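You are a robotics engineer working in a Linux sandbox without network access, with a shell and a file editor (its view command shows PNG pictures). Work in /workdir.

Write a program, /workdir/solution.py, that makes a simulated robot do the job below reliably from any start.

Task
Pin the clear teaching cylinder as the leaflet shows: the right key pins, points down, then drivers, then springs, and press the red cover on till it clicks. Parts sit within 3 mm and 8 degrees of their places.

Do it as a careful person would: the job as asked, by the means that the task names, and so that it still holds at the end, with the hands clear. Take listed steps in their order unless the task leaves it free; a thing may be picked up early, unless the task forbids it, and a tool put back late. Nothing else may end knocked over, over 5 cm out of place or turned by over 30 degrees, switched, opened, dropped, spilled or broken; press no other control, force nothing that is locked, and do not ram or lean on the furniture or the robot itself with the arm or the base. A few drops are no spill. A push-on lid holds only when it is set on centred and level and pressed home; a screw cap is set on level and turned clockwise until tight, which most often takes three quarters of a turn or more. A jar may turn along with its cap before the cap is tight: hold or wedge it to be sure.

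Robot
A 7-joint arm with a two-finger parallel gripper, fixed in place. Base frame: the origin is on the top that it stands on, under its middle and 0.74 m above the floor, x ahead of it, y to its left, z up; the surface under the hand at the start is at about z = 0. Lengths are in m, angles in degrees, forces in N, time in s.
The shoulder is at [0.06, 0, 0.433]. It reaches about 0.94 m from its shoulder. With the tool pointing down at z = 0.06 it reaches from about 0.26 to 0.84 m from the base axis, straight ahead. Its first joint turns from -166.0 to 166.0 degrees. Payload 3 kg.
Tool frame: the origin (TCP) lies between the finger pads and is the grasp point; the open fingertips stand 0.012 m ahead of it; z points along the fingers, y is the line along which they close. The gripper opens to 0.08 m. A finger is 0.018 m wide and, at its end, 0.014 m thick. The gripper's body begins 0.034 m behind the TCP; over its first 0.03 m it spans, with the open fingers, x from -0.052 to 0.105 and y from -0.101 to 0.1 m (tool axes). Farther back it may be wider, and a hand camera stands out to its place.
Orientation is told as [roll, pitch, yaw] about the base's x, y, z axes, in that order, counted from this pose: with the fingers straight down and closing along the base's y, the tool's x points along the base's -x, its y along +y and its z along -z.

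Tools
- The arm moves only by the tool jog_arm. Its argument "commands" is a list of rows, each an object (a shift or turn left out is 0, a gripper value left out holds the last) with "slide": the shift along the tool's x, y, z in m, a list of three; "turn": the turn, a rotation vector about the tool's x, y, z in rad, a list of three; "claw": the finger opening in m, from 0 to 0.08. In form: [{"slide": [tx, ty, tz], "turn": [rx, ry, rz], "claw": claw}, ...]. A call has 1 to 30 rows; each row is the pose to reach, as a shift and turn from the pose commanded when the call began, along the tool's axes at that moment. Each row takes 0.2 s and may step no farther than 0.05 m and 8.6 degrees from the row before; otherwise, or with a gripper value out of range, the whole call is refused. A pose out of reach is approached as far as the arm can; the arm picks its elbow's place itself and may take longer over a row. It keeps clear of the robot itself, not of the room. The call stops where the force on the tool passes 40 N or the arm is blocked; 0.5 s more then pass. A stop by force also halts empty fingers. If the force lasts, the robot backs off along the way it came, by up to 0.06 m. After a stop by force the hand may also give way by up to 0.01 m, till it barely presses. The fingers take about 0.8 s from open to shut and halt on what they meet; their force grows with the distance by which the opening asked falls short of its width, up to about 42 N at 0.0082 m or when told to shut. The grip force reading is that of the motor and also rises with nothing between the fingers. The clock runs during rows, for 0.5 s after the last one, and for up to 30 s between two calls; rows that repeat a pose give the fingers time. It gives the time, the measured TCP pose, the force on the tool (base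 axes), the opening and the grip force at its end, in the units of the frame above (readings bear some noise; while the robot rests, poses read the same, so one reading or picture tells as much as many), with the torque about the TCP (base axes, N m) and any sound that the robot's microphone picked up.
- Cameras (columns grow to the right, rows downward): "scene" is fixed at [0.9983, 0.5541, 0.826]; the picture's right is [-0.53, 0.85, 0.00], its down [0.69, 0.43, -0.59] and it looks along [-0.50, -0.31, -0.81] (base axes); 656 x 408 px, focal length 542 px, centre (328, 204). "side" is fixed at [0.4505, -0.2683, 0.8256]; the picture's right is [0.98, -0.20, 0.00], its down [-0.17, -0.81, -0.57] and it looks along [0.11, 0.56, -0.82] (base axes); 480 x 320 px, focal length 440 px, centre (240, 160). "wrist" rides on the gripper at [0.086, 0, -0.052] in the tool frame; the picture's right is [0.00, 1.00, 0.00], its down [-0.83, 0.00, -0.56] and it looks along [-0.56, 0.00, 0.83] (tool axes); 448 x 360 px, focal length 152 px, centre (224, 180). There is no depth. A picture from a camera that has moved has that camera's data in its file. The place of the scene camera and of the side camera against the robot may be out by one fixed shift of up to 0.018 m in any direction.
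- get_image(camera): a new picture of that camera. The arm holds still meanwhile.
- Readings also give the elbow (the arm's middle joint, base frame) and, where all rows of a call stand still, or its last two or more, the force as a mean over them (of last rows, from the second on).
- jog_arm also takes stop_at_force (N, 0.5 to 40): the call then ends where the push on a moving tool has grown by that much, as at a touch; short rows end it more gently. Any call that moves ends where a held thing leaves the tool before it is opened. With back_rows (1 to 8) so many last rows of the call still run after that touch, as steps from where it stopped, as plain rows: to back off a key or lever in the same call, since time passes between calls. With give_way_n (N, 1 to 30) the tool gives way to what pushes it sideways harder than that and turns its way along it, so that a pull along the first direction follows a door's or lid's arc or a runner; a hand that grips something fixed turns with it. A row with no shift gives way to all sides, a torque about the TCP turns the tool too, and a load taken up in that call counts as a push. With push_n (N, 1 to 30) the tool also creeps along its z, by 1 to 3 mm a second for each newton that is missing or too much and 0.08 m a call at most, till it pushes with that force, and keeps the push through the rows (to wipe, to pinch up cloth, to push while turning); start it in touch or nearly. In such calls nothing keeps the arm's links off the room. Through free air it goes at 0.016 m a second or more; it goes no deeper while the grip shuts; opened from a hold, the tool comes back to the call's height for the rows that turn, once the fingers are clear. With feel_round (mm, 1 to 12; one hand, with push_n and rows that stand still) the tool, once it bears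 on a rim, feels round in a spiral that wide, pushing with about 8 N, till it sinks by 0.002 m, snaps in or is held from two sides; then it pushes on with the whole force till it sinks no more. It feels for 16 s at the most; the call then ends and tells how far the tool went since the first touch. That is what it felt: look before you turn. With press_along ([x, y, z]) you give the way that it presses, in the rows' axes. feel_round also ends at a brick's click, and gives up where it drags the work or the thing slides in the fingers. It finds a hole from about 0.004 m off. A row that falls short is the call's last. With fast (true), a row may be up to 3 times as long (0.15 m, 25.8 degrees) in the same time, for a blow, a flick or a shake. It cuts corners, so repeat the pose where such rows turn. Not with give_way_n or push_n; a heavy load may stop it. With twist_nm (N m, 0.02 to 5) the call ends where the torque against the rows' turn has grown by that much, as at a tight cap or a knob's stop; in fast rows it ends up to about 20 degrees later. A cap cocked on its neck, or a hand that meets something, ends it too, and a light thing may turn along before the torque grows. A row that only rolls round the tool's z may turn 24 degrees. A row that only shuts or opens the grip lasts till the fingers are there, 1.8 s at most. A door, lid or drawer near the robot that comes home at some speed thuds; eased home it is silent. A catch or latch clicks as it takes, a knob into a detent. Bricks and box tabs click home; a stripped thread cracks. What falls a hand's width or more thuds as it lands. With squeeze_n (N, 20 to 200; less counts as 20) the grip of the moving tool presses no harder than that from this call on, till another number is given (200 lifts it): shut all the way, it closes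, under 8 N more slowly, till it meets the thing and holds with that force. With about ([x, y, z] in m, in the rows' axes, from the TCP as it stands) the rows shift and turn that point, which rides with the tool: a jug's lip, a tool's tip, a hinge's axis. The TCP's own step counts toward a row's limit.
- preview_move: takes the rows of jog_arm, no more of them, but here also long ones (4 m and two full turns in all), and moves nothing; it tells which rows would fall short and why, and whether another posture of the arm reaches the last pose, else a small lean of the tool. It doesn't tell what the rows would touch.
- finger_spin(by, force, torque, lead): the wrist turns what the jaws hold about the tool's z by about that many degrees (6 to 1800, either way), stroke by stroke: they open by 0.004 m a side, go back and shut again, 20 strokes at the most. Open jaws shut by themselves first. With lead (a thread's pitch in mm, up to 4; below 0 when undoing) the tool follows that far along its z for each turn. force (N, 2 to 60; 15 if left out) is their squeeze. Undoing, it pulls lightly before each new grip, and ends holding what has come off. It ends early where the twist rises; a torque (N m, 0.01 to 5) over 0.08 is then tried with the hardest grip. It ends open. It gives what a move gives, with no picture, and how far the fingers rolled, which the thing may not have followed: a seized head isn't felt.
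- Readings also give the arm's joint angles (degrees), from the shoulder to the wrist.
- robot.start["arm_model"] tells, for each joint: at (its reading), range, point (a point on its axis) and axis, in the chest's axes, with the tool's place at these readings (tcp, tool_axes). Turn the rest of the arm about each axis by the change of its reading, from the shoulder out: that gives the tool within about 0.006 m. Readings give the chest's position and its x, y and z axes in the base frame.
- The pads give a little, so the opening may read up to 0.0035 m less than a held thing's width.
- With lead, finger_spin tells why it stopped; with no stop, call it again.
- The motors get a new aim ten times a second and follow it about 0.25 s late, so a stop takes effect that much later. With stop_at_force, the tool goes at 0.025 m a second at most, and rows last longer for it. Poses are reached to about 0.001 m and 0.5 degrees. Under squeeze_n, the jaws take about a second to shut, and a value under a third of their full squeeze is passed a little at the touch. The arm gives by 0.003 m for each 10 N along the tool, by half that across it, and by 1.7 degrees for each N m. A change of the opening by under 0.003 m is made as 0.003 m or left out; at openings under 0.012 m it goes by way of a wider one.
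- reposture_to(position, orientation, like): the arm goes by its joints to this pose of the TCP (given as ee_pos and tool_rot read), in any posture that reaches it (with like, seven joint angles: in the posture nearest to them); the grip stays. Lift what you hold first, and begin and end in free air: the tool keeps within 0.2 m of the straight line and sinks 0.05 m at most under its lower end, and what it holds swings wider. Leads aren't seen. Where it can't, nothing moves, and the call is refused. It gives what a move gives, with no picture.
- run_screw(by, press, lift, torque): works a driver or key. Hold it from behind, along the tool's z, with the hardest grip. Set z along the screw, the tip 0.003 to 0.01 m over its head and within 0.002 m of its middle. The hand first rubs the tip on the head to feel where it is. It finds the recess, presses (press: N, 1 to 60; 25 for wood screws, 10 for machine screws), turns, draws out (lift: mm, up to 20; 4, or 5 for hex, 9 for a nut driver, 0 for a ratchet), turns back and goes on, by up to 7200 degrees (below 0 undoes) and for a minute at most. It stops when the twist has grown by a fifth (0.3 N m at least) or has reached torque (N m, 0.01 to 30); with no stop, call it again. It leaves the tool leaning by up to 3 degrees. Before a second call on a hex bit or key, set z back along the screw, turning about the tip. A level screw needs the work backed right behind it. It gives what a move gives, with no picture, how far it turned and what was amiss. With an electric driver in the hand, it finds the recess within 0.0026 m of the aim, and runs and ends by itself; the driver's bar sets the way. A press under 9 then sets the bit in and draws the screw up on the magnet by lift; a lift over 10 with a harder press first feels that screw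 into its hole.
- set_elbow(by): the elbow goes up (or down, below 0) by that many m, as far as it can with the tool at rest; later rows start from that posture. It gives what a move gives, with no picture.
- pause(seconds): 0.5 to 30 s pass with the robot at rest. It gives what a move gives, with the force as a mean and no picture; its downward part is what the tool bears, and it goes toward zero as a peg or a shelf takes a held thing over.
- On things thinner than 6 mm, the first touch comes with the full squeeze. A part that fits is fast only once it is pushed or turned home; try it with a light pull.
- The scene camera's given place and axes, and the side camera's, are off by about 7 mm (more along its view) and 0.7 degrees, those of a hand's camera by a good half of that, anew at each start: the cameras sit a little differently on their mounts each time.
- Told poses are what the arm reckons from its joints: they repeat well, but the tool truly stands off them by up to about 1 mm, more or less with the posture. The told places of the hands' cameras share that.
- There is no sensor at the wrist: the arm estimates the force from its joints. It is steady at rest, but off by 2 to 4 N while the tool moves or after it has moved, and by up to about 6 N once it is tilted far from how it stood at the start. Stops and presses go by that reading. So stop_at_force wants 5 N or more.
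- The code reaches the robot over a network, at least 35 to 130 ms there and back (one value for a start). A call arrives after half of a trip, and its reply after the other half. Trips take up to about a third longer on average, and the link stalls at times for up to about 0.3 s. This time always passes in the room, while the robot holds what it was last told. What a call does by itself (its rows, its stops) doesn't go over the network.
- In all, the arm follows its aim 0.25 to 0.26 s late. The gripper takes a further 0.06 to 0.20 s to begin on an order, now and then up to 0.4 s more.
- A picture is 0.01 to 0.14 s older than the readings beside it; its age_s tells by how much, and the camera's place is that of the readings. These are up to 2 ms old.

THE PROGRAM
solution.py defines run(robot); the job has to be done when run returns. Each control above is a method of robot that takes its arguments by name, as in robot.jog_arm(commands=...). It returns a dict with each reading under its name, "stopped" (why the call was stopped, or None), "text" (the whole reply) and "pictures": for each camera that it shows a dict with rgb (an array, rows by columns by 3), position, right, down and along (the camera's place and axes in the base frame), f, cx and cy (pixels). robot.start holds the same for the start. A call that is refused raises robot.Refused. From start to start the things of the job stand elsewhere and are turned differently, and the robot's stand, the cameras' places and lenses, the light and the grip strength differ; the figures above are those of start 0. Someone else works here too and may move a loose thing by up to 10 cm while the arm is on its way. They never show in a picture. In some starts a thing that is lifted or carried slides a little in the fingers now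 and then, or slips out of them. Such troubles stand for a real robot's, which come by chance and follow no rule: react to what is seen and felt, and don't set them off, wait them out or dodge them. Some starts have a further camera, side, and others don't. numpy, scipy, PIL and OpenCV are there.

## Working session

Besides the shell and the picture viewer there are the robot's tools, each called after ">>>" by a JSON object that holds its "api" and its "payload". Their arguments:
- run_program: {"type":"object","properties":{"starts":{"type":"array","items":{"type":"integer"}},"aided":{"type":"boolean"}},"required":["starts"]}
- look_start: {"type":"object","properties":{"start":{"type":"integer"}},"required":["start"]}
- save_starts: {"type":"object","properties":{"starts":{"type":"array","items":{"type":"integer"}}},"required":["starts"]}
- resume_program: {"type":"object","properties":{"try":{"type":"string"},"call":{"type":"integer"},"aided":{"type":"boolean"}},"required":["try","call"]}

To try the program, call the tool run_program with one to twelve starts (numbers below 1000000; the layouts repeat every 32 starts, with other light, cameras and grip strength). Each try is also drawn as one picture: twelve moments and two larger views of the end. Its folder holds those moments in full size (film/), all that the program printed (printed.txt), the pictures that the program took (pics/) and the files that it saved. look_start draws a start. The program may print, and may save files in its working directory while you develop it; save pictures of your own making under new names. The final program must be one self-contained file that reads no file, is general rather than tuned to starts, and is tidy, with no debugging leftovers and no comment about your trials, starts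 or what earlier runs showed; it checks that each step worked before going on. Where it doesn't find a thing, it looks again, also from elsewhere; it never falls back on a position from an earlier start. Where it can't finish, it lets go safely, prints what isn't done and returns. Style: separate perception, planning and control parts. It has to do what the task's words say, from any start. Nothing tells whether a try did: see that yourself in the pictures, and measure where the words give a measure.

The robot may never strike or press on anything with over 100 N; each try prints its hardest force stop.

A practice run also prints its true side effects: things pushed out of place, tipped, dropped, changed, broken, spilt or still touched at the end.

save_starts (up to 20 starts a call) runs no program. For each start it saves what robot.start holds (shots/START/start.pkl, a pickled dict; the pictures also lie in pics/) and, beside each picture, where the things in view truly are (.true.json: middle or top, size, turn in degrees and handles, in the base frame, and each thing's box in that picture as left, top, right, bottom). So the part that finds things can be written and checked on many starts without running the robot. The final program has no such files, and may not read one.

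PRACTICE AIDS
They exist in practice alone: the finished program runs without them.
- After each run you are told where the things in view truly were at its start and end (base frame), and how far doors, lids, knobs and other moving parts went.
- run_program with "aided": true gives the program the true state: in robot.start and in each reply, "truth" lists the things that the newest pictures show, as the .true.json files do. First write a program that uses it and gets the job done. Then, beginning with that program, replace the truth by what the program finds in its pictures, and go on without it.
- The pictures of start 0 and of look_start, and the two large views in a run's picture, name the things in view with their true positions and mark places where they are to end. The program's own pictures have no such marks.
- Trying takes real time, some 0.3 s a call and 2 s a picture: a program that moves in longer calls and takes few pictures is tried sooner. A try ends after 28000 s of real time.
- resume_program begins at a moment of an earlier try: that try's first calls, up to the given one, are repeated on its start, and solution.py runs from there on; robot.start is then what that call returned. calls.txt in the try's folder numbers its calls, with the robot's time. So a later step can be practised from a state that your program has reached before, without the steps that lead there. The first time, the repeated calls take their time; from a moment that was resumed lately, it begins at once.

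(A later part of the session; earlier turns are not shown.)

```bash
cd /workdir && cat src/m_plan.py src/n_plan.py
```

```text
# =============================================================================
# Planning
# =============================================================================

FINGERS_DOWN = np.diag([-1.0, 1.0, -1.0])
FINGER_REACH, FINGER_HALF_WIDTH, FINGER_THICKNESS = 0.012, 0.009, 0.014
CAMERA_PLACE = np.array([0.086, 0.0, -0.052])
CAMERA_AXES = turn("zy", np.radians([90, -34.2]))
STAND_SIZE = np.array([0.39, 0.41, 0.11])  # the plate that the arm is bolted to
TRAVEL_Z = 0.18                            # a held part clears the cylinder with the TCP this high
APPROACH = 0.035                           # from so far above a grasp the camera takes its last look


@dataclass
class Pose:
    """A pose of the tool.  Pitch above zero raises the camera's side; yaw is not wrapped."""
    p: np.ndarray
    yaw: float
    pitch: float = 0.0
    roll: float = 0.0

    @property
    def axes(self):
        return turn("xyz", [self.roll, self.pitch, self.yaw]) @ FINGERS_DOWN

    def at(self, local):
        return np.asarray(local) @ self.axes.T + self.p

    def local(self, points):
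        return (np.asarray(points) - self.p) @ self.axes

    def moved(self, shift):
        return replace(self, p=self.p + shift)

    def at_height(self, z):
        return replace(self, p=np.array([self.p[0], self.p[1], z]))

    def placing(self, local, point):
        """The pose with these axes that has a point of the tool at a given place."""
        return replace(self, p=point - self.axes @ local)

    def holding(self, part):
        """A part in the tool's frame."""
        return replace(part, centre=self.local(part.centre), axis=part.axis @ self.axes)

    def towards(self, other, step, angle_step):
        """Evenly spaced poses from here (left out) to another pose."""
        start, end = (np.r_[q.p, q.yaw, q.pitch, q.roll] for q in (self, other))
        way = end - start
        count = int(max(np.linalg.norm(way[:3]) / step, np.linalg.norm(way[3:]) / angle_step)) + 1
        return [Pose(x[:3], *x[3:]) for x in start + way * np.arange(1, count + 1)[:, None] / count]


class Kinematics:
    """The arm's joints, from the model that the robot gives."""

    def __init__(self, start):
        model, chest = start["arm_model"], np.array(start["chest axes"]).T
        origin = np.array(start["chest position"])
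        self.zero, self.limits = np.radians(model["at"]), np.radians(model["range"])
        self.points = np.array(model["point"]) @ chest.T + origin
        self.axes = unit(np.array(model["axis"]) @ chest.T)
        self.tcp, self.tool = chest @ model["tcp"] + origin, chest @ np.array(model["tool_axes"]).T

    def bearing(self, point):
        """The direction of a point, seen from the first joint."""
        return np.arctan2(point[1] - self.points[0, 1], point[0] - self.points[0, 0])

    def unwound(self, pose):
        """The same pose, with its yaw counted so that the last joint lies within its range."""
        middle = self.bearing(pose.p) - self.limits[6].mean()
        return replace(pose, yaw=middle + wrap(pose.yaw - middle))

    def forward(self, joints):
        turns = Rotation.from_rotvec(self.axes * (joints - self.zero)[:, None]).as_matrix()
        rotation, shift, points, axes = np.eye(3), np.zeros(3), [], []
        for point, axis, step in zip(self.points, self.axes, turns):
            points.append(rotation @ point + shift)
            axes.append(rotation @ axis)
            shift, rotation = shift + rotation @ (point - step @ point), rotation @ step
        return rotation @ self.tcp + shift, rotation @ self.tool, np.array(points), np.array(axes)

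    def solve(self, pose):
        """Joint angles for a pose, elbow up and clear of the limits; None if there are none."""
        bearing, goal = self.bearing(pose.p), pose.axes
        joints = np.array([bearing, 0.7, 0.0, 2.0, 0.0, 0.5, bearing - pose.yaw])
        low, high = self.limits[:, 0] + 0.05, self.limits[:, 1] - 0.05
        low[3], low[6], high[6] = np.radians(36), low[6] + 0.1, high[6] - 0.1
        for _ in range(40):
            joints = np.clip(joints, low, high)
            tcp, tool, points, axes = self.forward(joints)
            error = np.r_[pose.p - tcp, 0.3 * Rotation.from_matrix(goal @ tool.T).as_rotvec()]
            if np.linalg.norm(error) < 3e-4:
                return joints
            jacobian = np.r_[np.cross(axes, tcp - points).T, 0.3 * axes.T] * [1, 1, 0.4, 1, 1, 1, 1]
            step = jacobian.T @ np.linalg.solve(jacobian @ jacobian.T + 1e-4 * np.eye(6), error)
            joints = joints + step * [1, 1, 0.4, 1, 1, 1, 1] * min(1.0, 0.4 / np.abs(step).max())
        return None

    def swivel(self, joints):
        """How far the elbow has swung from its highest place."""
        shoulder, elbow, wrist = self.forward(joints)[2][[1, 3, 5]]
        line = unit(wrist - shoulder)
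        out = unit(np.cross(line, np.cross(elbow - shoulder, line)))
        return np.arcsin(out @ unit(np.cross(UP, line)))

    def links(self, joints):
        """Balls (centres, radii) that hold the wrist and the forearm."""
        _, _, points, _ = self.forward(joints)
        forearm = points[4] + np.linspace(0, 1, 6)[:, None] * (points[3] - points[4])
        return forearm, np.array([0.095, 0.085, 0.075, 0.07, 0.07, 0.08])


def box_surface(low, high, spacing):
    """Points on the faces of a box."""
    counts = np.ceil((np.array(high) - low) / spacing).astype(int) + 1
    cells = np.indices(counts).reshape(3, -1).T
    cells = cells[((cells == 0) | (cells == counts - 1)).any(1)]
    return low + cells / (counts - 1) * (np.array(high) - low)


HAND_BODY = np.concatenate([box_surface(*box) for box in (
    ((-0.020, -0.102, -0.050), (0.020, 0.102, -0.034), 0.010),  # palm
    ((-0.032, -0.104, -0.125), (0.032, 0.104, -0.050), 0.018),
    ((-0.053, -0.017, -0.083), (-0.025, 0.017, -0.045), 0.010),  # block on its back
    ((0.070, -0.015, -0.084), (0.106, 0.015, -0.047), 0.010),   # camera
    ((0.030, -0.010, -0.095), (0.070, 0.010, -0.065), 0.015),
    ((-0.075, -0.075, -0.150), (0.050, 0.050, -0.105), 0.025),  # wrist
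    ((-0.050, -0.050, -0.270), (0.050, 0.050, -0.150), 0.025))])
FINGER = np.concatenate([
    box_surface((-FINGER_HALF_WIDTH, 0, -0.009), (FINGER_HALF_WIDTH, FINGER_THICKNESS, FINGER_REACH), 0.004),
    box_surface((-0.010, 0.010, -0.019), (0.010, 0.021, -0.009), 0.006),
    box_surface((-0.011, 0.012, -0.034), (0.011, 0.027, -0.019), 0.008)])


def finger_points(gap):
    finger = FINGER + [0, gap / 2, 0]
    return np.r_[finger, finger * [1, -1, 1]]


class Obstacles:
    """Boxes, and round bars along a box's x axis, that the arm has to keep off."""

    def __init__(self):
        self.centres, self.axes, self.halves = np.zeros((0, 3)), np.zeros((0, 3, 3)), np.zeros((0, 3))
        self.is_round = np.zeros(0, bool)

    def add(self, centre, axes, size, is_round=False):
        self.centres, self.axes = np.r_[self.centres, [centre]], np.r_[self.axes, [axes]]
        self.halves, self.is_round = np.r_[self.halves, [np.array(size) / 2]], np.r_[self.is_round, is_round]

    def add_bar(self, centre, axes, length, radius):
        self.add(centre, axes, [length, 2 * radius, 2 * radius], is_round=True)

    def add_block(self, place, size, height):
        self.add(place.at([0, 0, height / 2]), place.axes, [size[0], size[1], height])

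    def distances(self, points, which=slice(None)):
        """For each point, how far off the nearest obstacle is (below zero inside one)."""
        local, bars = np.abs((points - self.centres[which, None]) @ self.axes[which]), self.is_round[which]
        local[bars, :, 1], local[bars, :, 2] = np.hypot(local[bars, :, 1], local[bars, :, 2]), 0.0
        local -= self.halves[which, None]
        distance = np.linalg.norm(np.maximum(local, 0), axis=2) + np.minimum(local.max(2), 0)
        return distance.min(0, initial=1.0)

    def clearance(self, points, enough=0.025):
        """The least distance of the points from the obstacles, if it is under `enough`."""
        low, high = points.min(0), points.max(0)
        extents = (np.abs(self.axes) @ self.halves[..., None])[..., 0]
        near = (np.abs(self.centres - (low + high) / 2) < extents + (high - low) / 2 + enough).all(1)
        return min(self.distances(points, near).min(), enough)


def obstacles_on(bench, without=None):
    """All that the arm may meet, but for the one thing that it goes for."""
    boxes, cylinder = Obstacles(), bench.cylinder
    boxes.add([0.5, 0, -0.1], np.eye(3), [4, 4, 0.2])
    boxes.add_block(Flat(-0.03, 0.04, 0.0), STAND_SIZE, STAND_SIZE[2])
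    boxes.add_block(cylinder, OUTLINE + 0.002, TOP_Z)
    boxes.add_bar(cylinder.at(BARREL_CENTRE), cylinder.axes, BARREL_LENGTH, BARREL_RADIUS)
    boxes.add_bar(cylinder.at(BOW_CENTRE), turn("z", cylinder.yaw + np.pi / 2), 0.010, BOW_RADIUS + 0.001)
    for place, size in bench.boards:
        boxes.add_block(place, size, BOARD_Z)
    back = cylinder.local(leaflet_corners(bench.leaflet))[:, 1].max() + 0.03 if bench.leaflet else 0.38
    boxes.add(cylinder.at([0, back + 0.5, 0]), cylinder.axes, [4, 1, 4])  # the wall behind the leaflet
    if bench.leaflet:
        axes = bench.leaflet.axes @ turn("x", -LEAFLET_LEAN)
        middle = leaflet_corners(bench.leaflet).mean(0) + 0.06 * axes[:, 1]
        boxes.add(middle, axes, [LEAFLET_SIZE[0] + 0.01, 0.124, LEAFLET_SIZE[1] + 0.01])
    if bench.cover and bench.cover is not without:
        boxes.add_block(bench.cover, COVER_SIZE + 0.002, COVER_SIZE[2])
    for part in bench.parts:
        if part is not without and (part.kind != "spring" or part.score > 0.3):
            boxes.add_bar(part.centre, part.axes[:, ::-1], part.length, RADIUS)
    return boxes


def tips_below(pitch):
    """How far the fingers' lowest corner lies under the TCP."""
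    return FINGER_REACH * np.cos(pitch) + FINGER_HALF_WIDTH * abs(np.sin(pitch))


@dataclass
class Option:
    """A pose to work in, with the fingers' opening on the way there."""
    pose: Pose
    gap: float
    cost: float
    part: Part = None

    def following(self, part):
        """The same grasp for the part as it is seen now, a little off the place planned for."""
        swing = 0.0 if part.stands else np.arctan2(np.cross(self.part.axis, part.axis)[2], self.part.axis @ part.axis)
        place = part.centre + turn("z", swing) @ (self.pose.p - self.part.centre)
        return replace(self, pose=replace(self.pose, p=place, yaw=self.pose.yaw + swing), part=part)


class Planner:
    """Chooses poses and ways that the arm can reach without touching anything."""

    def __init__(self, kinematics, bench, without=None):
        self.kinematics, self.bench = kinematics, bench
        self.obstacles = obstacles_on(bench, without)

    def body_room(self, pose):
        return self.obstacles.clearance(pose.at(HAND_BODY))

    def finger_room(self, pose, gap):
        return self.obstacles.clearance(pose.at(finger_points(gap)))

    def reaches(self, pose):
        joints = self.kinematics.solve(pose)
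        if joints is None:
            return False
        centres, radii = self.kinematics.links(joints)
        return bool((self.obstacles.distances(centres) > radii).all())

    def is_free(self, pose):
        return self.body_room(pose) > 0.015 and self.finger_room(pose, 0.08) > 0.02 and self.reaches(pose)

    def in_sight(self, pose, part):
        """Whether nothing stands between the camera and a part, just before it is taken."""
        camera = pose.moved(APPROACH * UP).at(CAMERA_PLACE)
        ray = part.centre + np.linspace(0.15, 1, 12)[:, None] * (camera - part.centre)
        return self.obstacles.distances(ray).min() > 0.006

    def viewpoint(self, point, yaw, height):
        """A free pose with the camera straight above a point, near a yaw and a height; or None."""
        choices = sorted(itertools.product((0, 0.03, 0.06, 0.10), np.radians(np.arange(-150, 181, 30))),
                         key=lambda choice: 15 * choice[0] + abs(choice[1]))
        poses = (self.kinematics.unwound(Pose(UP, yaw + swing).placing(CAMERA_PLACE, point).at_height(height + rise))
                 for rise, swing in choices)
        return next((pose for pose in poses if self.is_free(pose)), None)

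    def cheapest(self, options, count=1):
        """The best of the options that are in reach from above, with tight room counted in."""
        rated = []
        for option in sorted(options, key=lambda o: o.cost):
            if len(rated) >= count and option.cost > rated[count - 1].cost:
                break
            pose = option.pose
            fingers = self.finger_room(pose, option.gap)
            if fingers < 0.0008 or self.body_room(pose) < 0.002:
                continue
            way_up = pose.towards(pose.at_height(max(TRAVEL_Z, pose.p[2])), 0.03, 1.0)
            body = min(self.body_room(above) for above in [pose] + way_up)
            if body > 0.002 and self.reaches(pose) and self.reaches(way_up[-1]):
                tightness = 4 * max(0.0, 1 - body / 0.018) ** 2 + 3 * max(0.0, 1 - fingers / 0.0028) ** 2
                blind = 0.0 if option.part is None or self.in_sight(pose, option.part) else 2.0
                rated = sorted(rated + [replace(option, cost=option.cost + tightness + blind)], key=lambda o: o.cost)
        return rated[:count]

    def option(self, pose, gap, cost, part=None):
        """A pose as an option, dearer where the last joint is far from the middle of its range."""
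        pose = self.kinematics.unwound(pose)
        wound = (self.kinematics.bearing(pose.p) - pose.yaw + 0.5) / np.pi
        return Option(pose, gap, cost + 0.2 * wound ** 2, part)

    def best(self, options):
        return next(iter(self.cheapest(options)), None)

    def standing_grasps(self, part):
        """Ways to take an upright part by its upper end."""
        lowest = max(part.head[2] - 0.014, part.foot[2] + 0.0095)
        options = []
        for yaw, pitch, gap, rise in itertools.product(
                np.radians(np.arange(0, 360, 7.5)), np.radians([0, -7, 7, -15, 15, -25, 25, 35]),
                (0.028, 0.021), (0.0, 0.004)):
            pose = Pose(part.centre, yaw, pitch).placing([0, 0, 0.004], part.centre)
            options.append(self.option(pose.at_height(lowest + rise + tips_below(pitch)), gap,
                                       2.5 * abs(pitch) + 100 * (0.028 - gap) + 100 * rise, part))
        return options

    def lying_grasps(self, part):
        """Ways to take a lying part at a slant, so that a quarter turn of the hand stands it up."""
        ends = [part] if part.kind in KEY_PINS else [part, replace(part, axis=-part.axis)]
        options = []
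        for end, pitch, gap, stick_out in itertools.product(
                ends, np.radians([45, 37, 30, 22, -15, -22, -28]), (0.028, 0.021), (0.007, 0.005)):
            toward_head = np.arctan2(end.axis[1], end.axis[0])
            upright = pitch - np.sign(pitch) * np.pi / 2
            stick_out += (end.length - LENGTH["driver"]) / 2
            point = end.foot + (tips_below(upright) + stick_out) * end.axis
            height = part.centre[2] - RADIUS + 0.002 + tips_below(pitch)
            pose = Pose(point, toward_head + (0.0 if pitch > 0 else np.pi), pitch).at_height(height)
            options.append(self.option(pose, gap, abs(upright) + 100 * (0.028 - gap) - 50 * stick_out, end))
        return options

    def grasp(self, part, index):
        """The best way to take a part from which it can go into a chamber; None if there is none."""
        options = self.cheapest(self.standing_grasps(part), 3) if part.stands else self.cheapest(self.lying_grasps(part), 12)
        for option in options:
            mouth = self.over_chamber(index, option.pose.holding(option.part), option.pose)
            if mouth and self.route(option.pose, mouth):
                return option
        return None

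    def cover_grasp(self):
        """How to take the cover by its long sides; None if there is no way."""
        cover, options = self.bench.cover, []
        for side, along, pitch, gap in itertools.product(
                (0, np.pi), (0, -0.018, 0.018, -0.035, 0.035), np.radians([0, -10, 10, -20, 20, 30]), (0.048, 0.040)):
            pose = Pose(UP, cover.yaw + side, pitch).placing([0, 0, 0.008], cover.at([along, 0, 0]))
            cost = 20 * abs(along) + 2 * abs(pitch) + 100 * (0.048 - gap)
            options.append(self.option(pose.at_height(0.004 + tips_below(pitch)), gap, cost))
        return self.best(options)

    def cover_drag(self):
        """A pose with the shut fingers on the cover, and a shift that draws it to a handier place."""
        cover, options = self.bench.cover, []
        outward = self.kinematics.bearing(cover.at([0, 0, 0]))
        for swing, along, pitch in itertools.product(
                np.radians([0, -25, 25, -50, 50]), (0, -0.015, 0.015, -0.03, 0.03), np.radians([20, 30, 40, 50, -20])):
            pose = Pose(UP, outward + swing + np.pi * (pitch < 0), pitch)
            tip = [-np.sign(pitch) * FINGER_HALF_WIDTH, 0, FINGER_REACH]
            options.append(self.option(pose.placing(tip, cover.at([along, 0, COVER_SIZE[2]])), 0.0,
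                                       40 * abs(along) + abs(swing) + abs(pitch)))
        touch = self.best(options)
        if touch is None:
            return None
        top = cover.at(box_surface(*np.array([[-1, -1, 0.7], [1, 1, 1]]) * COVER_SIZE / 2, 0.006))
        for length, swing in itertools.product((0.05, 0.035, 0.02), np.radians([0, -25, 25, -50, 50, -75, 75])):
            shift = -length * heading(outward + swing)
            if self.body_room(touch.pose.moved(shift)) > 0.004 and all(
                    self.obstacles.clearance(top + share * shift) > 0.005 for share in (0.5, 1.0, 1.2)):
                return touch.pose, shift
        return None

    def over_top(self, held, near):
        """The pose that has the held cover (in the tool's frame) seated on the cylinder."""
        cylinder, poses = self.bench.cylinder, []
        for side in (0, np.pi):
            roll, pitch, yaw = Rotation.from_matrix(
                turn("z", cylinder.yaw + side) @ held.axes.T @ FINGERS_DOWN).as_euler("xyz")
            pose = Pose(UP, yaw, pitch, roll).placing(held.centre, cylinder.at([0, 0, COVER_SEAT_Z]))
            poses.append(self.kinematics.unwound(pose))
        return min(filter(self.reaches, poses), key=lambda pose: abs(pose.yaw - near.yaw), default=None)

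    def over_chamber(self, index, held, near):
        """The pose that stands a held part (in the tool's frame) upright on a chamber's mouth."""
        cylinder, options = self.bench.cylinder, []
        pitch = np.arctan2(held.axis[0], -held.axis[2])
        for side, swing in itertools.product((-1, 1), np.radians([0, -20, 20, -40, 40, -60, 60])):
            pose = Pose(UP, cylinder.yaw + side * np.pi / 2 + swing, pitch)
            option = self.option(pose.placing(held.foot, cylinder.at(chamber(index))), 0.024, abs(swing))
            options.append(replace(option, cost=option.cost + 0.1 * abs(option.pose.yaw - near.yaw)))
        best = self.best(options)
        return best and best.pose

    def route(self, start, goal, load=finger_points(0.03)):
        """Poses to pass in free air, from above one pose to above another; None if no way is found."""
        start, goal = (pose.at_height(max(TRAVEL_Z, pose.p[2])) for pose in (start, goal))
        halfway = Pose((start.p + goal.p) / 2, (start.yaw + goal.yaw) / 2, (start.pitch + goal.pitch) / 2)
        detours = [[], [halfway.moved(0.05 * heading(self.kinematics.bearing(halfway.p)))]]
        for height in (0.23, 0.30):
            up, down = start.at_height(max(height, start.p[2])), goal.at_height(max(height, goal.p[2]))
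            central = replace(halfway, p=self.bench.cylinder.at([0, -0.04, height]))
            detours += [[up, down], [central], [replace(start, p=central.p), replace(goal, p=central.p)]]
        for detour in detours:
            stops = [start] + detour + [goal]
            way = [pose for a, b in zip(stops, stops[1:]) for pose in a.towards(b, 0.03, np.radians(15))]
            if all(self.obstacles.clearance(pose.at(np.r_[HAND_BODY, load])) > 0.008 and self.reaches(pose)
                   for pose in way[:-1]):
                return stops
        return None
```

```bash
cd /workdir && cat src/p_arm.py src/q_job.py
```

```text
# =============================================================================
# Control
# =============================================================================

class Arm:
    """Moves the tool by absolute poses and takes pictures."""

    def __init__(self, robot):
        self.robot, self.reading = robot, robot.start
        self.kinematics = Kinematics(robot.start)
        self.mount = np.zeros(6)

    @property
    def pose(self):
        roll, pitch, yaw = np.radians(self.reading["tool_rot"])
        return self.kinematics.unwound(Pose(np.array(self.reading["ee_pos"]), yaw, pitch, roll))

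    @property
    def gap(self):
        return self.reading["finger_gap"]

    def follow(self, poses, claw=None, **options):
        """Go through poses, one in each row.  False if the arm was stopped."""
        start = self.pose
        rows = [{"slide": start.local(pose.p).tolist(),
                 "turn": Rotation.from_matrix(start.axes.T @ pose.axes).as_rotvec().tolist(),
                 **({} if claw is None else {"claw": claw})} for pose in poses]
        self.reading = self.robot.jog_arm(commands=rows, **options)
        return not self.reading["stopped"]

    def move(self, *goals, step=0.04, **options):
        """Go from pose to pose in straight lines.  False if the arm didn't get there."""
        poses = [self.pose]
        for goal in goals:
            poses += poses[-1].towards(goal, step, np.radians(7.5)) + [goal]
        del poses[0]
        while poses:
            turned = np.cumsum([0] + [abs(b.yaw - a.yaw) + abs(b.pitch - a.pitch) for a, b in zip(poses, poses[1:30])])
            count = np.searchsorted(turned, np.radians(100))
            if not self.follow(poses[:count], **options) or np.linalg.norm(self.pose.p - poses[count - 1].p) > 0.006:
                return False
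            del poses[:count]
            if poses:
                self.raise_elbow()
        return True

    def raise_elbow(self):
        """Turning the hand swings the elbow out, toward the wall at times; this puts it back."""
        if abs(self.kinematics.swivel(np.radians(self.reading["joint angles"]))) > np.radians(18):
            self.reading = self.robot.set_elbow(by=0.15)

    def lower(self, goal, force=5, step=0.0015):
        """Go straight down to a pose, gently.  False if the tool met something before."""
        return self.move(goal.at_height(self.pose.p[2] - 0.0005), goal, step=step, stop_at_force=force)

    def feel_round(self, width, push):
        down = self.pose.axes.T @ -UP
        self.follow([self.pose] * 3, push_n=push, feel_round=width, press_along=down.tolist())

    def grip(self, claw, **options):
        self.follow([self.pose], claw, **options)

    def shoot(self):
        """A picture from the hand, with the pose and the opening that go with it."""
        return self.robot.get_image(camera="wrist")["pictures"]["wrist"], self.pose, self.gap

    def look(self):
        return hand_view(*self.shoot(), self.mount)

    def look_from_room(self):
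        """New views from the fixed cameras."""
        cameras = [name for name in ("scene", "side") if name in self.robot.start["pictures"]]
        return [View(self.robot.get_image(camera=name)["pictures"][name]) for name in cameras]


class GaveUp(Exception):
    """The job can't go on; the text says why."""


class Job:
    """The steps of the leaflet, each checked and, if need be, tried again."""

    def __init__(self, robot):
        self.arm = Arm(robot)
        self.bench = None
        self.steps = [(kind, n % 5) for n, kind in enumerate(KEY_PINS + ("driver",) * 5 + ("spring",) * 5)]
        self.surveys = 0
        self.taken_from = None  # the grasp of what is in the fingers

    def planner(self, without=None):
        return Planner(self.arm.kinematics, self.bench, without)

    def rise(self):
        return self.arm.move(self.arm.pose.at_height(max(TRAVEL_Z, self.arm.pose.p[2])))

    def travel(self, goal, claw=None, **load):
        """Go up, across and down to a pose.  False if the arm didn't get there."""
        way = self.planner().route(self.arm.pose, goal, **load)
        if way is None or (self.arm.pose.p[2] < TRAVEL_Z - 0.005 and not self.rise()):
            return False
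        if not self.arm.move(*way[1:], claw=claw):
            return False
        self.arm.raise_elbow()
        return goal.p[2] > TRAVEL_Z - 0.001 or self.arm.move(goal)

    # ---- Finding things ----

    def find_cylinder(self):
        """Find the cylinder from the room, then calibrate the hand camera on it."""
        arm = self.arm
        arm.move(arm.pose.at_height(max(0.31, arm.pose.p[2])))
        room = [View(arm.robot.start["pictures"]["scene"])]
        for _ in range(3):
            places = [found for view in room for found in search_cylinder(view, view.on_level(view.centre, 0.05), 0.4, 2)]
            for _, place in sorted(places, key=lambda found: -found[0])[:2]:
                shots = self.circle_cylinder(place, room)
                if shots:
                    return shots
            arm.move(arm.kinematics.unwound(Pose(0.35 * heading(arm.kinematics.bearing(arm.pose.p)) + 0.45 * UP, arm.pose.yaw)))
            room = arm.look_from_room()
        raise GaveUp("the cylinder was not found")

    def circle_cylinder(self, place, room):
        """Pictures of the cylinder from four sides; None if it isn't at that place."""
        arm, bearing = self.arm, self.arm.kinematics.bearing(place.at([0, 0, 0]))
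        if not arm.move(arm.kinematics.unwound(Pose(place.at([0, 0, 0.30]), bearing))):
            return None
        overview = arm.shoot()
        score, place = search_cylinder(hand_view(*overview, arm.mount), [place.x, place.y], 0.12)[0]
        if score < 0.15:
            return None
        shots = []
        for swing in np.radians([-90, 0, 90, 180]):
            arm.move(arm.kinematics.unwound(Pose(place.at([0, 0, 0.20]), bearing + swing)))
            arm.raise_elbow()
            shots.append(arm.shoot())
        fit = calibrate(shots, place)
        if fit is None:
            arm.move(arm.pose.at_height(0.31))
            return None
        arm.mount, place = fit
        views = [hand_view(*shot, arm.mount) for shot in shots + [overview]]
        self.bench = Bench(place, find_leaflet(views + room[:1], [place.x, place.y]))
        return shots

    def tour(self):
        """Pictures from points all round the cylinder; each tour takes other points."""
        cylinder, kinematics, shots = self.bench.cylinder, self.arm.kinematics, []
        spread, twist = ((1.0, 0.0), (1.4, 0.5), (0.75, -1.0), (1.2, -0.5))[self.surveys % 4]
        self.surveys += 1
        for angle in np.radians(np.arange(0, 360, 45)) + twist:
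            point = cylinder.at([0.22 * spread * np.cos(angle), 0.13 * spread * np.sin(angle) - 0.045, 0])
            bearing = kinematics.bearing(point)
            pose = self.planner().viewpoint(point - 0.03 * heading(bearing + twist), bearing + twist, 0.20)
            if pose and self.travel(pose, claw=0.08):
                shots.append(self.arm.shoot())
        return shots

    def survey(self, shots):
        """Bring the bench up to date from pictures taken all over it."""
        bench = self.bench
        centre, bench.cover = [bench.cylinder.x, bench.cylinder.y], None
        views = [hide_fixtures(hand_view(*shot, self.arm.mount), bench) for shot in shots]
        if not views:
            raise GaveUp("the arm can't get to where it sees the table")
        if len(bench.trays) + len(bench.strips) < 3:
            bench.trays, bench.strips = find_holders(views, bench.cylinder)
        bench.cover = search_cover(views, centre)
        parts = find_parts([hide_fixtures(view, bench) for view in views], bench, centre, 0.46)
        springs = sorted((part for part in parts if part.kind == "spring"), key=lambda part: -part.score)
        wanted = sum(kind == "spring" for kind, _ in self.steps)
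        bench.parts = [part for part in parts if part.kind != "spring"] + springs[:wanted]

    def prepare(self):
        shots = self.find_cylinder() + self.tour()
        self.arm.mount, self.bench.cylinder = calibrate(shots, self.bench.cylinder) or (self.arm.mount, self.bench.cylinder)
        self.survey(shots)

    def check_cylinder(self, view):
        """Bring the cylinder's place up to date from a view of its top."""
        cylinder = self.bench.cylinder
        if (view.origin - cylinder.at([0, 0, TOP_Z]))[2] < 0.05:
            return
        fit = fit_cylinder(view, cylinder, 0.008)
        if fit is None:
            fit = fit_cylinder(view, search_cylinder(view, [cylinder.x, cylinder.y], 0.12)[0][1], 0.004)
        if fit:
            self.bench.cylinder = min((fit[0], fit[0].reversed()), key=lambda p: abs(wrap(p.yaw - cylinder.yaw)))

    # ---- Pins and springs ----

    def choose(self, kind, index):
        """The grasp of a part of that kind, and the part as it is listed; None if there is none."""
        kinds = ("driver", "yellow") if kind == "driver" else (kind,)
        parts = [part for part in self.bench.parts if part.kind in kinds]
        parts.sort(key=lambda part: -part.yellowness if kind == "yellow" else -part.score)
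        for part in parts[:1] if kind in KEY_PINS else parts:
            option = self.planner(part).grasp(part, index)
            if option:
                return option, part
        return None

    def approach(self, option, listed):
        """Look at a part from above and from near its grasp.  The grasp made exact, or None."""
        planner, part, views = self.planner(listed), option.part, []
        above = planner.viewpoint(part.centre, option.pose.yaw, 0.16)
        if above and self.travel(above, claw=option.gap):
            views.append(self.arm.look())
        if not self.travel(option.pose.moved(APPROACH * UP), claw=option.gap):
            return None
        if planner.in_sight(option.pose, part) or not views:
            views.append(self.arm.look())
        seen = refit_part(views, part, self.bench)
        self.bench.parts.remove(listed)
        if seen is None:
            return None
        exact = option.following(seen)
        if (np.linalg.norm(seen.centre - part.centre) > 0.004 or seen.axis @ part.axis < 0.98
                or planner.finger_room(exact.pose, exact.gap) < 0.0):
            self.bench.parts.append(seen)
            return None
        return exact

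    def holds(self, width):
        return -0.0035 < self.arm.gap - width < 0.0015

    def pick(self, option):
        """Take a part and lift it.  The part in the tool's frame, or None."""
        arm = self.arm
        if arm.lower(option.pose, force=8, step=0.004) or arm.pose.p[2] < option.pose.p[2] + 0.002:
            arm.grip(0.0, squeeze_n=25 if option.part.stands else 35)
            held, self.taken_from = arm.pose.holding(option.part), option
            if self.holds(2 * RADIUS) and arm.move(arm.pose.moved(0.015 * UP), arm.pose.at_height(TRAVEL_Z)):
                return held
        return None

    def insert(self, held, index):
        """Carry a held part to a chamber and let it in.  False if it didn't get there."""
        arm = self.arm
        mouth = self.planner().over_chamber(index, held, arm.pose)
        if mouth is None or not self.travel(mouth.at_height(TRAVEL_Z)):
            return False
        for attempt in range(4):
            self.check_cylinder(arm.look())
            if not self.holds(2 * RADIUS):
                return False
            mouth = mouth.placing(held.foot, self.bench.cylinder.at(chamber(index)))
            inside = mouth.at_height(TOP_Z + tips_below(mouth.pitch) + 0.0015)
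            if arm.lower(mouth.moved(0.003 * UP), step=0.004) and not arm.lower(inside):
                arm.feel_round(4 + attempt, 6)
            if arm.pose.p[2] < inside.p[2] + 0.002 and self.holds(2 * RADIUS):
                arm.grip(0.021)
                self.taken_from = None
                return self.rise()
            self.rise()
        return False

    def is_in(self, kind, index):
        """Whether the part that was let go is in its chamber."""
        view = self.arm.look()
        self.check_cylinder(view)
        return shows_in_chamber(view, seated(kind, index, self.bench.cylinder))

    def let_go(self):
        """Put what is in the fingers back where it came from, and lift the hand."""
        arm, option, self.taken_from = self.arm, self.taken_from, None
        if option and arm.gap > 0.008 and arm.pose.p[2] > option.pose.p[2] + 0.003:
            if self.travel(option.pose.moved(APPROACH * UP)):
                arm.lower(option.pose, step=0.003)
        if option:
            arm.grip(max(option.gap, arm.gap + 0.006))
        self.rise()

    def fill(self, kind, index):
        """Get one part into a chamber."""
        for _ in range(10):
            choice = self.choose(kind, index)
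            if choice is None:
                self.survey(self.tour())
                continue
            option = self.approach(*choice)
            if option is None:
                continue
            held = self.pick(option)
            if held and self.insert(held, index):
                self.is_in(kind, index)
                return
            self.let_go()
            self.survey(self.tour())
        raise GaveUp(f"no {kind} could be put into chamber {index + 1}")

    def work(self):
        self.prepare()
        while self.steps:
            self.fill(*self.steps[0])
            del self.steps[0]
        self.put_cover_on()
```

```bash
cd /workdir && cat src/c_cyl.py src/d_fix.py src/e_cover.py src/f_parts.py
```

```text
# ---- The cylinder -----------------------------------------------------------

def top_pattern():
    """Points and normals of the white outline and the brass rings, and which are brass."""
    points, normals = rectangle_rim(OUTLINE, 0.0025)
    angles = np.radians(np.r_[np.linspace(28, 152, 12), np.linspace(208, 332, 12)])
    radial = np.array([heading(a) for a in angles])
    rings = np.concatenate([chamber(k, 0.0) + RING_RADIUS * radial for k in range(5)])
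    is_ring = np.arange(len(points) + len(rings)) >= len(points)
    return np.r_[points, rings] + TOP_Z * UP, np.r_[normals, np.tile(radial, (5, 1))], is_ring


TOP_POINTS, TOP_NORMALS, IS_RING = top_pattern()


def search_cylinder(view, centre, half, count=1):
    """Likely places of the cylinder in a patch, each with a score of about 0 to 1."""
    chart = Chart(centre, half, 0.0015)
    lines = []
    for image, full in ((view.white, 20.0), (view.brass, 8.0)):
        laid = chart.lay_out(view, image, TOP_Z)
        ridges = np.clip((blur(laid, 0.6) - blur(laid, 2.0)) / full, -1, 1)
        lines.append(ridges * (chart.lay_out(view, view.free, TOP_Z) > 0.99))
    rings = TOP_POINTS[IS_RING]
    sides = [TOP_POINTS[~IS_RING & (sign * TOP_POINTS[:, 1] > 0)] for sign in (-1, 1)]

    def score_at(yaw):
        terms = [chart.mean_over(lines[0], side, yaw) for side in sides]
        terms.append(chart.mean_over(lines[1], rings, yaw))
        return np.cbrt(np.prod(np.maximum(terms, 0), 0))

    places = chart.best_places(score_at, np.radians(np.arange(0, 180, 2.0)), count, 0.06)
    return [(score, bow_first(view, place)) for score, place in places]


def bow_first(view, place):
    """Of the two ways round, the one that has the key's bow where it is seen."""
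    angles = np.linspace(0, np.pi, 15)
    arc = np.stack([np.cos(angles), 0 * angles, np.sin(angles)], 1)
    bow = np.concatenate([BOW_CENTRE + share * BOW_RADIUS * arc for share in (0.5, 0.7, 0.9)])
    brass = view.brass - np.median(view.brass)
    return max((place, place.reversed()), key=lambda p: np.median(view.sample(brass, p.at(bow))))


def mark_top(view, points, normals, reach):
    """Find the outline and the rings near the given points of the cylinder's top."""
    step = 0.00025
    across = np.arange(-reach - 0.003, reach + 0.003 + step / 2, step)
    lines = points[:, None] + across[None, :, None] * normals[:, None]
    profiles = np.where(IS_RING[:, None], view.sample(view.brass, lines), view.sample(view.white, lines))
    offsets, strength = ridge_offsets(profiles, step, 0.0008, reach)
    seen = view.sees(lines).all(1)
    good = seen & (strength > np.where(IS_RING, 3.0, 6.0))
    return Marks.found(view, TOP_POINTS, points, normals, np.cross(normals, UP), offsets, good), seen


def fit_cylinder(view, guess, reach=0.012, free_height=False):
    """The cylinder's place near a guess, with the marks that show it; None if it isn't there."""
    lines = [np.clip((image - blur(image, 2.5)) / full, -1, 1)
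             for image, full in ((view.white, 20.0), (view.brass, 10.0))]
    steps = np.arange(-reach, reach + 1e-6, 0.001)
    lifts = np.arange(-0.012, 0.0121, 0.002) if free_height else [0.0]
    shifts = np.array(list(itertools.product(steps, steps, [0.0])))
    best = -np.inf, None
    for lift, swing in itertools.product(lifts, np.radians([-4, -2, 0, 2, 4])):
        points = replace(guess, yaw=guess.yaw + swing).at(TOP_POINTS[::3] + lift * UP) + shifts[:, None]
        ring = IS_RING[::3]
        score = view.sample(lines[0], points[:, ~ring]).sum(1) + view.sample(lines[1], points[:, ring]).sum(1)
        if score.max() > best[0]:
            dx, dy, _ = shifts[score.argmax()]
            best = score.max(), np.array([guess.x + dx, guess.y + dy, guess.yaw + swing, lift])

    def misses(x):
        lift_penalty = 0.0 if free_height else x[3] / 0.002
        return np.r_[marks.misses(view, Flat(*x[:3]).at(marks.local + x[3] * UP)), lift_penalty]

    x = best[1]
    for search in (0.002, 0.001):
        place = Flat(*x[:3])
        marks, seen = mark_top(view, place.at(TOP_POINTS + x[3] * UP), TOP_NORMALS @ place.axes.T, search)
        if len(marks.local) < 50:
            return None
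        x = robust_fit(misses, x)
    if (np.abs(misses(x)) < 0.5).sum() < max(45, 0.45 * seen.sum()):
        return None
    return Flat(*x[:3]), marks


def calibrate_mount(views, all_marks, guess):
    """The hand camera's true seat on its mount, and the cylinder's place, from several views."""
    def misses(x):
        terms = []
        for view, marks in zip(views, all_marks):
            view.set_mount(x[3:])
            terms.append(marks.misses(view, Flat(*x[:3]).at(marks.local)))
        return np.concatenate(terms)

    x = np.r_[guess.x, guess.y, guess.yaw, np.zeros(6)]
    for scale in (10.0, 2.0, 0.5, 0.3, 0.3):
        weights = 1 / np.hypot(1, misses(x) / scale)
        x = least_squares(lambda x: np.r_[weights * misses(x), x[3:] / 0.005], x, x_scale=1e-3).x
    return x[3:], Flat(*x[:3]), float(np.median(np.abs(misses(x))))


def calibrate(shots, guess):
    """The mount and the cylinder's place from pictures of the hand camera; None if they don't agree."""
    mount = np.zeros(6)
    for first in (True, False, False):
        views = [hand_view(*shot, mount) for shot in (shots[:4] if first else shots)]
        fits = [fit_cylinder(view, guess, 0.016 if first else 0.004, first) for view in views]
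        seen = [(view, fit[1]) for view, fit in zip(views, fits) if fit]
        if len(seen) < (2 if first else 3):
            return None
        mount, guess, miss = calibrate_mount(*zip(*seen), guess)
    return (mount, guess) if miss < 0.35 else None


# ---- The leaflet, the tray, the strips and the cover --------------------------

def on_leaflet(flat_points):
    """From (across, up from the middle) on the sheet to the leaflet's frame."""
    rise = flat_points[:, 1] + LEAFLET_SIZE[1] / 2
    return np.stack([flat_points[:, 0], rise * np.sin(LEAFLET_LEAN), rise * np.cos(LEAFLET_LEAN)], 1)


def find_leaflet(views, centre):
    """The place of the leaflet's lower edge: a pale sheet that faces the work."""
    rim, normals = rectangle_rim(LEAFLET_SIZE, 0.02, 0.02)
    papers = [cv2.morphologyEx(v.rgb[..., :2].mean(2), cv2.MORPH_CLOSE, np.ones((3, 3))) for v in views]

    def scores(places, band):
        cos, sin = np.cos(places[:, 2:]), np.sin(places[:, 2:])
        ends = []
        for local in (on_leaflet(rim - band * normals), on_leaflet(rim + band * normals)):
            ends.append(np.stack([places[:, :1] + cos * local[:, 0] - sin * local[:, 1],
                                  places[:, 1:2] + sin * local[:, 0] + cos * local[:, 1],
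                                  local[:, 2] + 0 * cos], -1))
        total = 0.0
        for view, paper in zip(views, papers):
            inside, outside = (view.sample(paper, end) for end in ends)
            contrast = np.clip((inside - outside) / (inside + 1) / 0.2, -1, 1)
            total = total + (contrast * view.sees(ends[0]) * view.sees(ends[1])).mean(1)
        return total

    steps = np.arange(-0.42, 0.421, 0.02)
    places = grid(steps, steps, np.radians(np.arange(0, 360, 6.0)))
    away = np.sum(places[:, :2] * np.c_[-np.sin(places[:, 2]), np.cos(places[:, 2])], 1)
    places = places[(away > 0.07) & (np.hypot(places[:, 0], places[:, 1]) < 0.42)] + [*centre[:2], 0]
    for band, keep in ((0.02, 12), (0.01, 4), (0.005, 1)):
        score = np.concatenate([scores(chunk, band) for chunk in np.array_split(places, len(places) // 5000 + 1)])
        best = places[np.argsort(-score)[:keep]]
        near = np.linspace(-band, band, 7)
        places = (best[:, None] + grid(near, near, near * 4)).reshape(-1, 3)
    return Flat(*best[0])


def leaflet_corners(place, margin=0.0):
    signs = np.array([(-1, -1), (1, -1), (1, 1), (-1, 1)])
    return place.at(on_leaflet(signs * (LEAFLET_SIZE / 2 + margin)))


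def mosaic(views, chart, z):
    """The views' weighted median on a level plane, in which all that stands on it fades."""
    points = chart.points(z)
    colours = np.array([view.sample(view.rgb, points) for view in views])
    weights = np.array([view.sees(points) * unit(points - view.origin)[..., 2] ** 4 for view in views])
    order = np.argsort(colours.mean(3), 0)
    shares = np.cumsum(np.take_along_axis(weights, order, 0), 0)
    middle = np.take_along_axis(order, (shares < shares[-1] / 2).sum(0)[None], 0)
    return np.take_along_axis(colours, middle[..., None], 0)[0], shares[-1] > 1e-3


def find_boards(chart, contrast, size, count):
    """(score, place) of the rectangles in which a chart is higher than on each of their sides."""
    rim, normals = rectangle_rim(size, 0.004, 0.006)
    sides = [(normals == normal).all(1) for normal in np.unique(normals, axis=0)]
    smooth = blur(contrast, 0.7)

    def score_at(yaw):
        steps = [chart.mean_over(smooth, (rim - 0.004 * normals)[side], yaw)
                 - chart.mean_over(smooth, (rim + 0.004 * normals)[side], yaw) for side in sides]
        return np.prod(np.maximum(steps, 0), 0) ** 0.25

    def blurriness(x):
        inside, outside = (chart.read(smooth, Flat(x[0], x[1], 10 * x[2]).at(rim + band * normals))
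                           for band in (-0.002, 0.002))
        return -np.mean(inside - outside)

    boards = []
    for score, place in chart.best_places(score_at, np.radians(np.arange(0, 180, 3.0)), count, 0.07):
        start = np.array([place.x, place.y, place.yaw / 10])
        x = minimize(blurriness, start, method="Nelder-Mead",
                     options={"initial_simplex": start + 0.002 * np.eye(4, 3), "xatol": 1e-4}).x
        boards.append((score, Flat(x[0], x[1], 10 * x[2])))
    return boards


def redness(rgb):
    return np.clip((rgb[..., 0] - rgb[..., 1:].max(-1)) / (rgb[..., 0] + 10) / 0.4, 0, 1)


def find_holders(views, cylinder):
    """The places of the dark tray and of the pale strips, as far as they are seen."""
    chart = Chart([cylinder.x, cylinder.y], 0.42, 0.003)
    rgb, seen = mosaic(views, chart, BOARD_Z)
    grey = rgb.mean(2) + 5
    tone = np.log(grey / np.median(grey[seen])) * seen
    off_plate = (np.abs(cylinder.local(chart.points(0))[..., :2] - [PLATE_X, 0]) > PLATE_SIZE / 2).any(2)
    trays = find_boards(chart, np.clip(-tone / 0.3, -1, 1) * off_plate, TRAY_SIZE, 1)
    strips = find_boards(chart, np.clip(tone / 0.4, -1, 1), STRIP_SIZE, 2)
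    return [place for score, place in trays if score > 0.3], [place for score, place in strips if score > 0.3]


def search_cover(views, centre):
    chart = Chart(centre, 0.48, 0.003)
    score, place = find_boards(chart, redness(mosaic(views, chart, COVER_SIZE[2])[0]), COVER_SIZE[:2], 1)[0]
    return place if score > 0.4 else None


COVER_CORNERS = np.array(list(itertools.product((-1, 1), repeat=3))) * COVER_SIZE / 2


def outline(view, solid, corners, spacing):
    """Points of a convex thing (its own frame) on its outline in a view, and the normals there."""
    pixels = view.project(solid.at(corners))
    hull = cv2.convexHull(pixels.astype(np.float32), returnPoints=False)[:, 0]
    sides = pixels[np.roll(hull, -1)] - pixels[hull]
    ends = np.r_[0, np.cumsum(np.linalg.norm(sides, axis=1))]
    along = np.interp(np.linspace(0, ends[-1], int(np.clip(ends[-1] / spacing, 24, 300)), endpoint=False),
                      ends, np.arange(len(ends)))
    side, share = along.astype(int), (along % 1)[:, None]
    return (corners[hull[side]] * (1 - share) + corners[np.roll(hull, -1)[side]] * share,
            unit(sides[side, ::-1] * [1, -1] + 1e-12))


def mark_outline(view, image, solid, corners, reach):
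    """Find where an image falls off across a thing's outline; also how many points were in sight."""
    step = 0.25
    local, normals = outline(view, solid, corners, 2.0)
    pixels = view.project(solid.at(local))
    lines = pixels[:, None] + np.arange(-reach - 2, reach + 2.1, step)[None, :, None] * normals[:, None]
    falls = -ndimage.gaussian_filter1d(read_pixels(image, lines), 0.7 / step, axis=1, order=1) / step
    offsets, strength = peak_offsets(falls, step, reach)
    seen = (read_pixels(view.free, lines) > 0.99).all(1)
    good = seen & (strength > 4.0)
    return Marks(local[good], (pixels + offsets[:, None] * normals)[good], normals[good]), seen.sum()


def fit_cover(views, guess, leeway):
    """The cover near a guess, which may be off by about `leeway` along and about its axes."""
    def misses(x):
        solid = guess.changed(x * leeway)
        return np.concatenate([m.misses(view, solid.at(m.local)) for view, (m, _) in zip(views, found)])

    reds = [view.rgb[..., 0] - view.rgb[..., 1:].mean(2) for view in views]
    x = np.zeros(6)
    for reach, scale in ((12, 4.0), (6, 1.5), (3, 0.6), (2, 0.3)):
        found = [mark_outline(view, red, guess.changed(x * leeway), COVER_CORNERS, reach)
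                 for view, red in zip(views, reds)]
        if sum(len(marks.local) for marks, _ in found) < 25:
            return None
        for _ in range(3):
            weights = 1 / np.hypot(1, misses(x) / scale)
            x = least_squares(lambda x: np.r_[weights * misses(x), x], x, diff_step=None).x
    agreed = (np.abs(misses(x)) < 0.8).sum() / sum(seen for _, seen in found)
    return guess.changed(x * leeway) if agreed > 0.7 else None


# ---- Pins and springs -----------------------------------------------------------

def hide_fixtures(view, bench):
    """Mask the cylinder, the leaflet and the cover, through and past which no part is seen."""
    cylinder = bench.cylinder
    view.hide(cylinder.at(grid((-0.063, 0.063), (-0.014, 0.014), (0.05, TOP_Z + 0.001))))
    for centre, disc, offset in (
            (BARREL_CENTRE, CIRCLE[::3, ::-1] * (BARREL_RADIUS + 0.003), [BARREL_LENGTH / 2, 0, 0]),
            (BOW_CENTRE, CIRCLE[::3, [0, 2, 1]] * (BOW_RADIUS + 0.004), [0, 0.005, 0])):
        view.hide(cylinder.at(centre + np.r_[disc + offset, disc - offset]))
    if bench.leaflet:
        view.hide(leaflet_corners(bench.leaflet, 0.01))
    if bench.cover:
        view.hide(bench.cover.at(COVER_CORNERS * [1.04, 1.15, 1.2] + COVER_SIZE[2] / 2 * UP))
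    return view


def weighted_quantile(values, weights, share):
    order = np.argsort(values, 0)
    sums = np.cumsum(np.take_along_axis(weights, order, 0), 0)
    index = np.take_along_axis(order, (sums < share * sums[-1]).sum(0)[None], 0)
    return np.take_along_axis(values, index, 0)[0] * (sums[-1] > 0)


def search_spots(views, images, chart, heights, floor, count):
    """Places at which the images show a patch of a part's size from most sides."""
    scores = []
    for points in map(chart.points, heights):
        weights = np.array([view.sees(points) / ((points - view.origin) ** 2).sum(2) ** 2 for view in views])
        agreed = weighted_quantile(np.array([v.sample(i, points) for v, i in zip(views, images)]), weights, 0.35)
        scores.append(chart.mean_over(agreed, np.r_[0.002 * CIRCLE, 0.0045 * CIRCLE], 0.0)
                      - chart.mean_over(agreed, 0.016 * CIRCLE, 0.0))
    spots = chart.best_places(lambda yaw: np.max(scores, 0), [0.0], count, 0.014)
    return [place.at([0, 0, 0.012]) for score, place in spots if score > floor]


def nearest_views(views, point, count):
    seeing = [view for view in views if view.sees(point + 0.005 * np.r_[CIRCLE[::6], [UP]]).all()]
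    return sorted(seeing, key=lambda view: np.linalg.norm(view.origin - point))[:count]


def colour_at(views, points):
    """The hue in degrees and the saturation of the strongest colour at some points, glare left out."""
    tints = np.concatenate([view.sample(view.tint, points) for view in views])
    brightness = np.concatenate([view.sample(view.rgb, points).max(1) * view.sees(points) for view in views])
    weights = (tints ** 2).sum(1) * np.where(brightness < 240, brightness, brightness / 50)
    x, y = (weighted_quantile(column, weights, 0.5) for column in tints.T)
    return np.degrees(np.arctan2(y, x)), np.hypot(x, y)


def matches(view, image, part, shifts):
    """For each shift of a part, by how much an image is higher inside its outline than round it."""
    sunk = BOARD_Z - SOCKET_Z if part.stands and abs(part.foot[2] - SOCKET_Z) < 0.002 else 0.0
    local, normals = outline(view, part.solid, part.corners(sunk), 2.5)
    pixels = view.project(part.solid.at(local) + shifts[:, None])
    band = max(1.0, 0.0013 * view.scale(part.centre))
    depths = np.array([-2.6, -1.4, -0.6, 0.6, 1.4, 2.6])[:, None, None, None] * band
    values = read_pixels(image, pixels + depths * normals)
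    seen = read_pixels(view.free, pixels + 0.6 * band * normals) > 0.99
    return ((values[:3].mean(0) - values[3:].mean(0)) * seen).sum(1) / np.maximum(seen.sum(1), len(local) / 2)


class PartFitter:
    """Fits a part of one kind to some views."""

    def __init__(self, views, kind):
        self.views, self.images = views, [view.evidence(kind) for view in views]

    def best_shift(self, part, shifts):
        weights = np.array([view.scale(part.centre) for view in self.views])
        scores = [matches(view, image, part, shifts) for view, image in zip(self.views, self.images)]
        scores = weights @ scores / weights.sum()
        return replace(part.moved(shifts[scores.argmax()]), score=float(scores.max()))

    def slide(self, parts, reach, step):
        """The best fit among the given parts, each shifted on its level."""
        steps = np.arange(-reach, reach + step / 2, step)
        return max((self.best_shift(part, grid(steps, steps, [0.0])) for part in parts), key=lambda fit: fit.score)

    def refine(self, part, reach):
        """The best fit near a part that is known to stand, or to lie."""
        for step, swing in ((0.001, 8.0), (0.0004, 3.0), (0.00015, 1.5)):
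            swings = [0.0] if part.stands else np.radians([-swing, 0.0, swing])
            part = self.slide([replace(part, axis=turn("z", a) @ part.axis) for a in swings], reach, step)
            reach = 1.5 * step
        return part

    def settle(self, kind, spot, bench, reach=0.008):
        """The best fit near a spot, standing or lying any way round."""
        fits = []
        for axes in ([UP], CIRCLE[:12] if kind in ("driver", "spring") else CIRCLE):
            part = self.slide([bench.resting(Part(kind, spot, axis)) for axis in axes], reach, 0.002)
            fits.append(self.refine(bench.resting(part), 0.002))
        return max(fits, key=lambda fit: fit.score)


def colour_of(views, part):
    return colour_at(views, part.head - np.linspace(0.001, 0.012, 5)[:, None] * part.axis)


def nearest_kind(hue):
    return min(HUE, key=lambda kind: abs(wrap(HUE[kind] - hue, 360)))


def fit_pin(views, spot, bench):
    """The coloured pin or the driver at a spot; None if there is none."""
    kind = nearest_kind(colour_at(views, spot + np.linspace(-0.004, 0.026, 9)[:, None] * UP)[0])
    for _ in range(2):
        part = PartFitter(views, kind).settle(kind, spot, bench)
        hue, saturation = colour_of(views, part)
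        kind, spot = nearest_kind(hue), part.centre
        if kind == part.kind:
            break
    if part.score < 0.2 or saturation < 0.22:
        return None
    if kind in ("yellow", "driver"):  # alike in hue, but the key pin is brighter and longer
        fitter = PartFitter(views, kind)
        pin, driver = (fitter.refine(bench.resting(replace(part, kind=k)), 0.003) for k in ("yellow", "driver"))
        yellowness = hue + 50 * saturation + 100 * (pin.score / driver.score - 1)
        part = replace(pin if yellowness > 72 else driver, yellowness=yellowness)
    return part


def fit_spring(views, spot, bench):
    part = PartFitter(views, "spring").settle("spring", spot, bench)
    if any(place.covers(part.centre, size) for place, size in bench.dark_boards):
        part.score /= 2  # the figures printed there look like wire, too
    return part if part.score > 0.2 and colour_of(views, part)[1] < 0.3 else None


def find_parts(views, bench, centre, half):
    """The pins and springs that some views show in a patch of the table."""
    chart, parts = Chart(centre, half, 0.002), []
    colours, wires = [np.linalg.norm(view.tint, axis=2) for view in views], [view.wire for view in views]
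    for fit, spots in ((fit_pin, search_spots(views, colours, chart, (0.011, 0.021, 0.031), 0.06, 30)),
                       (fit_spring, search_spots(views, wires, chart, (0.011, 0.019), 0.12, 40))):
        for spot in spots:
            near = nearest_views(views, spot, 6)
            if len(near) >= min(2, len(views)) and not any(part.covers(spot) for part in parts):
                part = fit(near, spot, bench)
                if part and not any(other.covers(part.centre) for other in parts):
                    parts.append(part)
    return parts


def refit_part(views, part, bench):
    """A part's exact place from near views, the last of them the nearest; None if it isn't there."""
    fitter, nearest = PartFitter(views, part.kind), PartFitter(views[-1:], part.kind)
    fit, other = fitter.refine(part, 0.005), fitter.settle(part.kind, part.centre, bench)
    if len(views) > 1 and other.score > 1.15 * fit.score:
        fit = other
    near_fit = nearest.refine(fit, 0.003)
    if near_fit.score < (0.35 if part.kind == "spring" else 0.12):
        return None
    is_better = part.kind == "spring" or np.linalg.norm(near_fit.centre - fit.centre) > 0.0025
    return replace(near_fit if is_better else fit, score=max(part.score, near_fit.score))


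def shows_in_chamber(view, part):
    """Whether a part's upper end is seen through the cylinder's clear wall."""
    face = part.head + np.r_[0.002 * CIRCLE[::4], 0.004 * CIRCLE[::2]]
    return view.sample(view.evidence(part.kind), face).mean() > (0.65 if part.kind == "spring" else 0.35)
```

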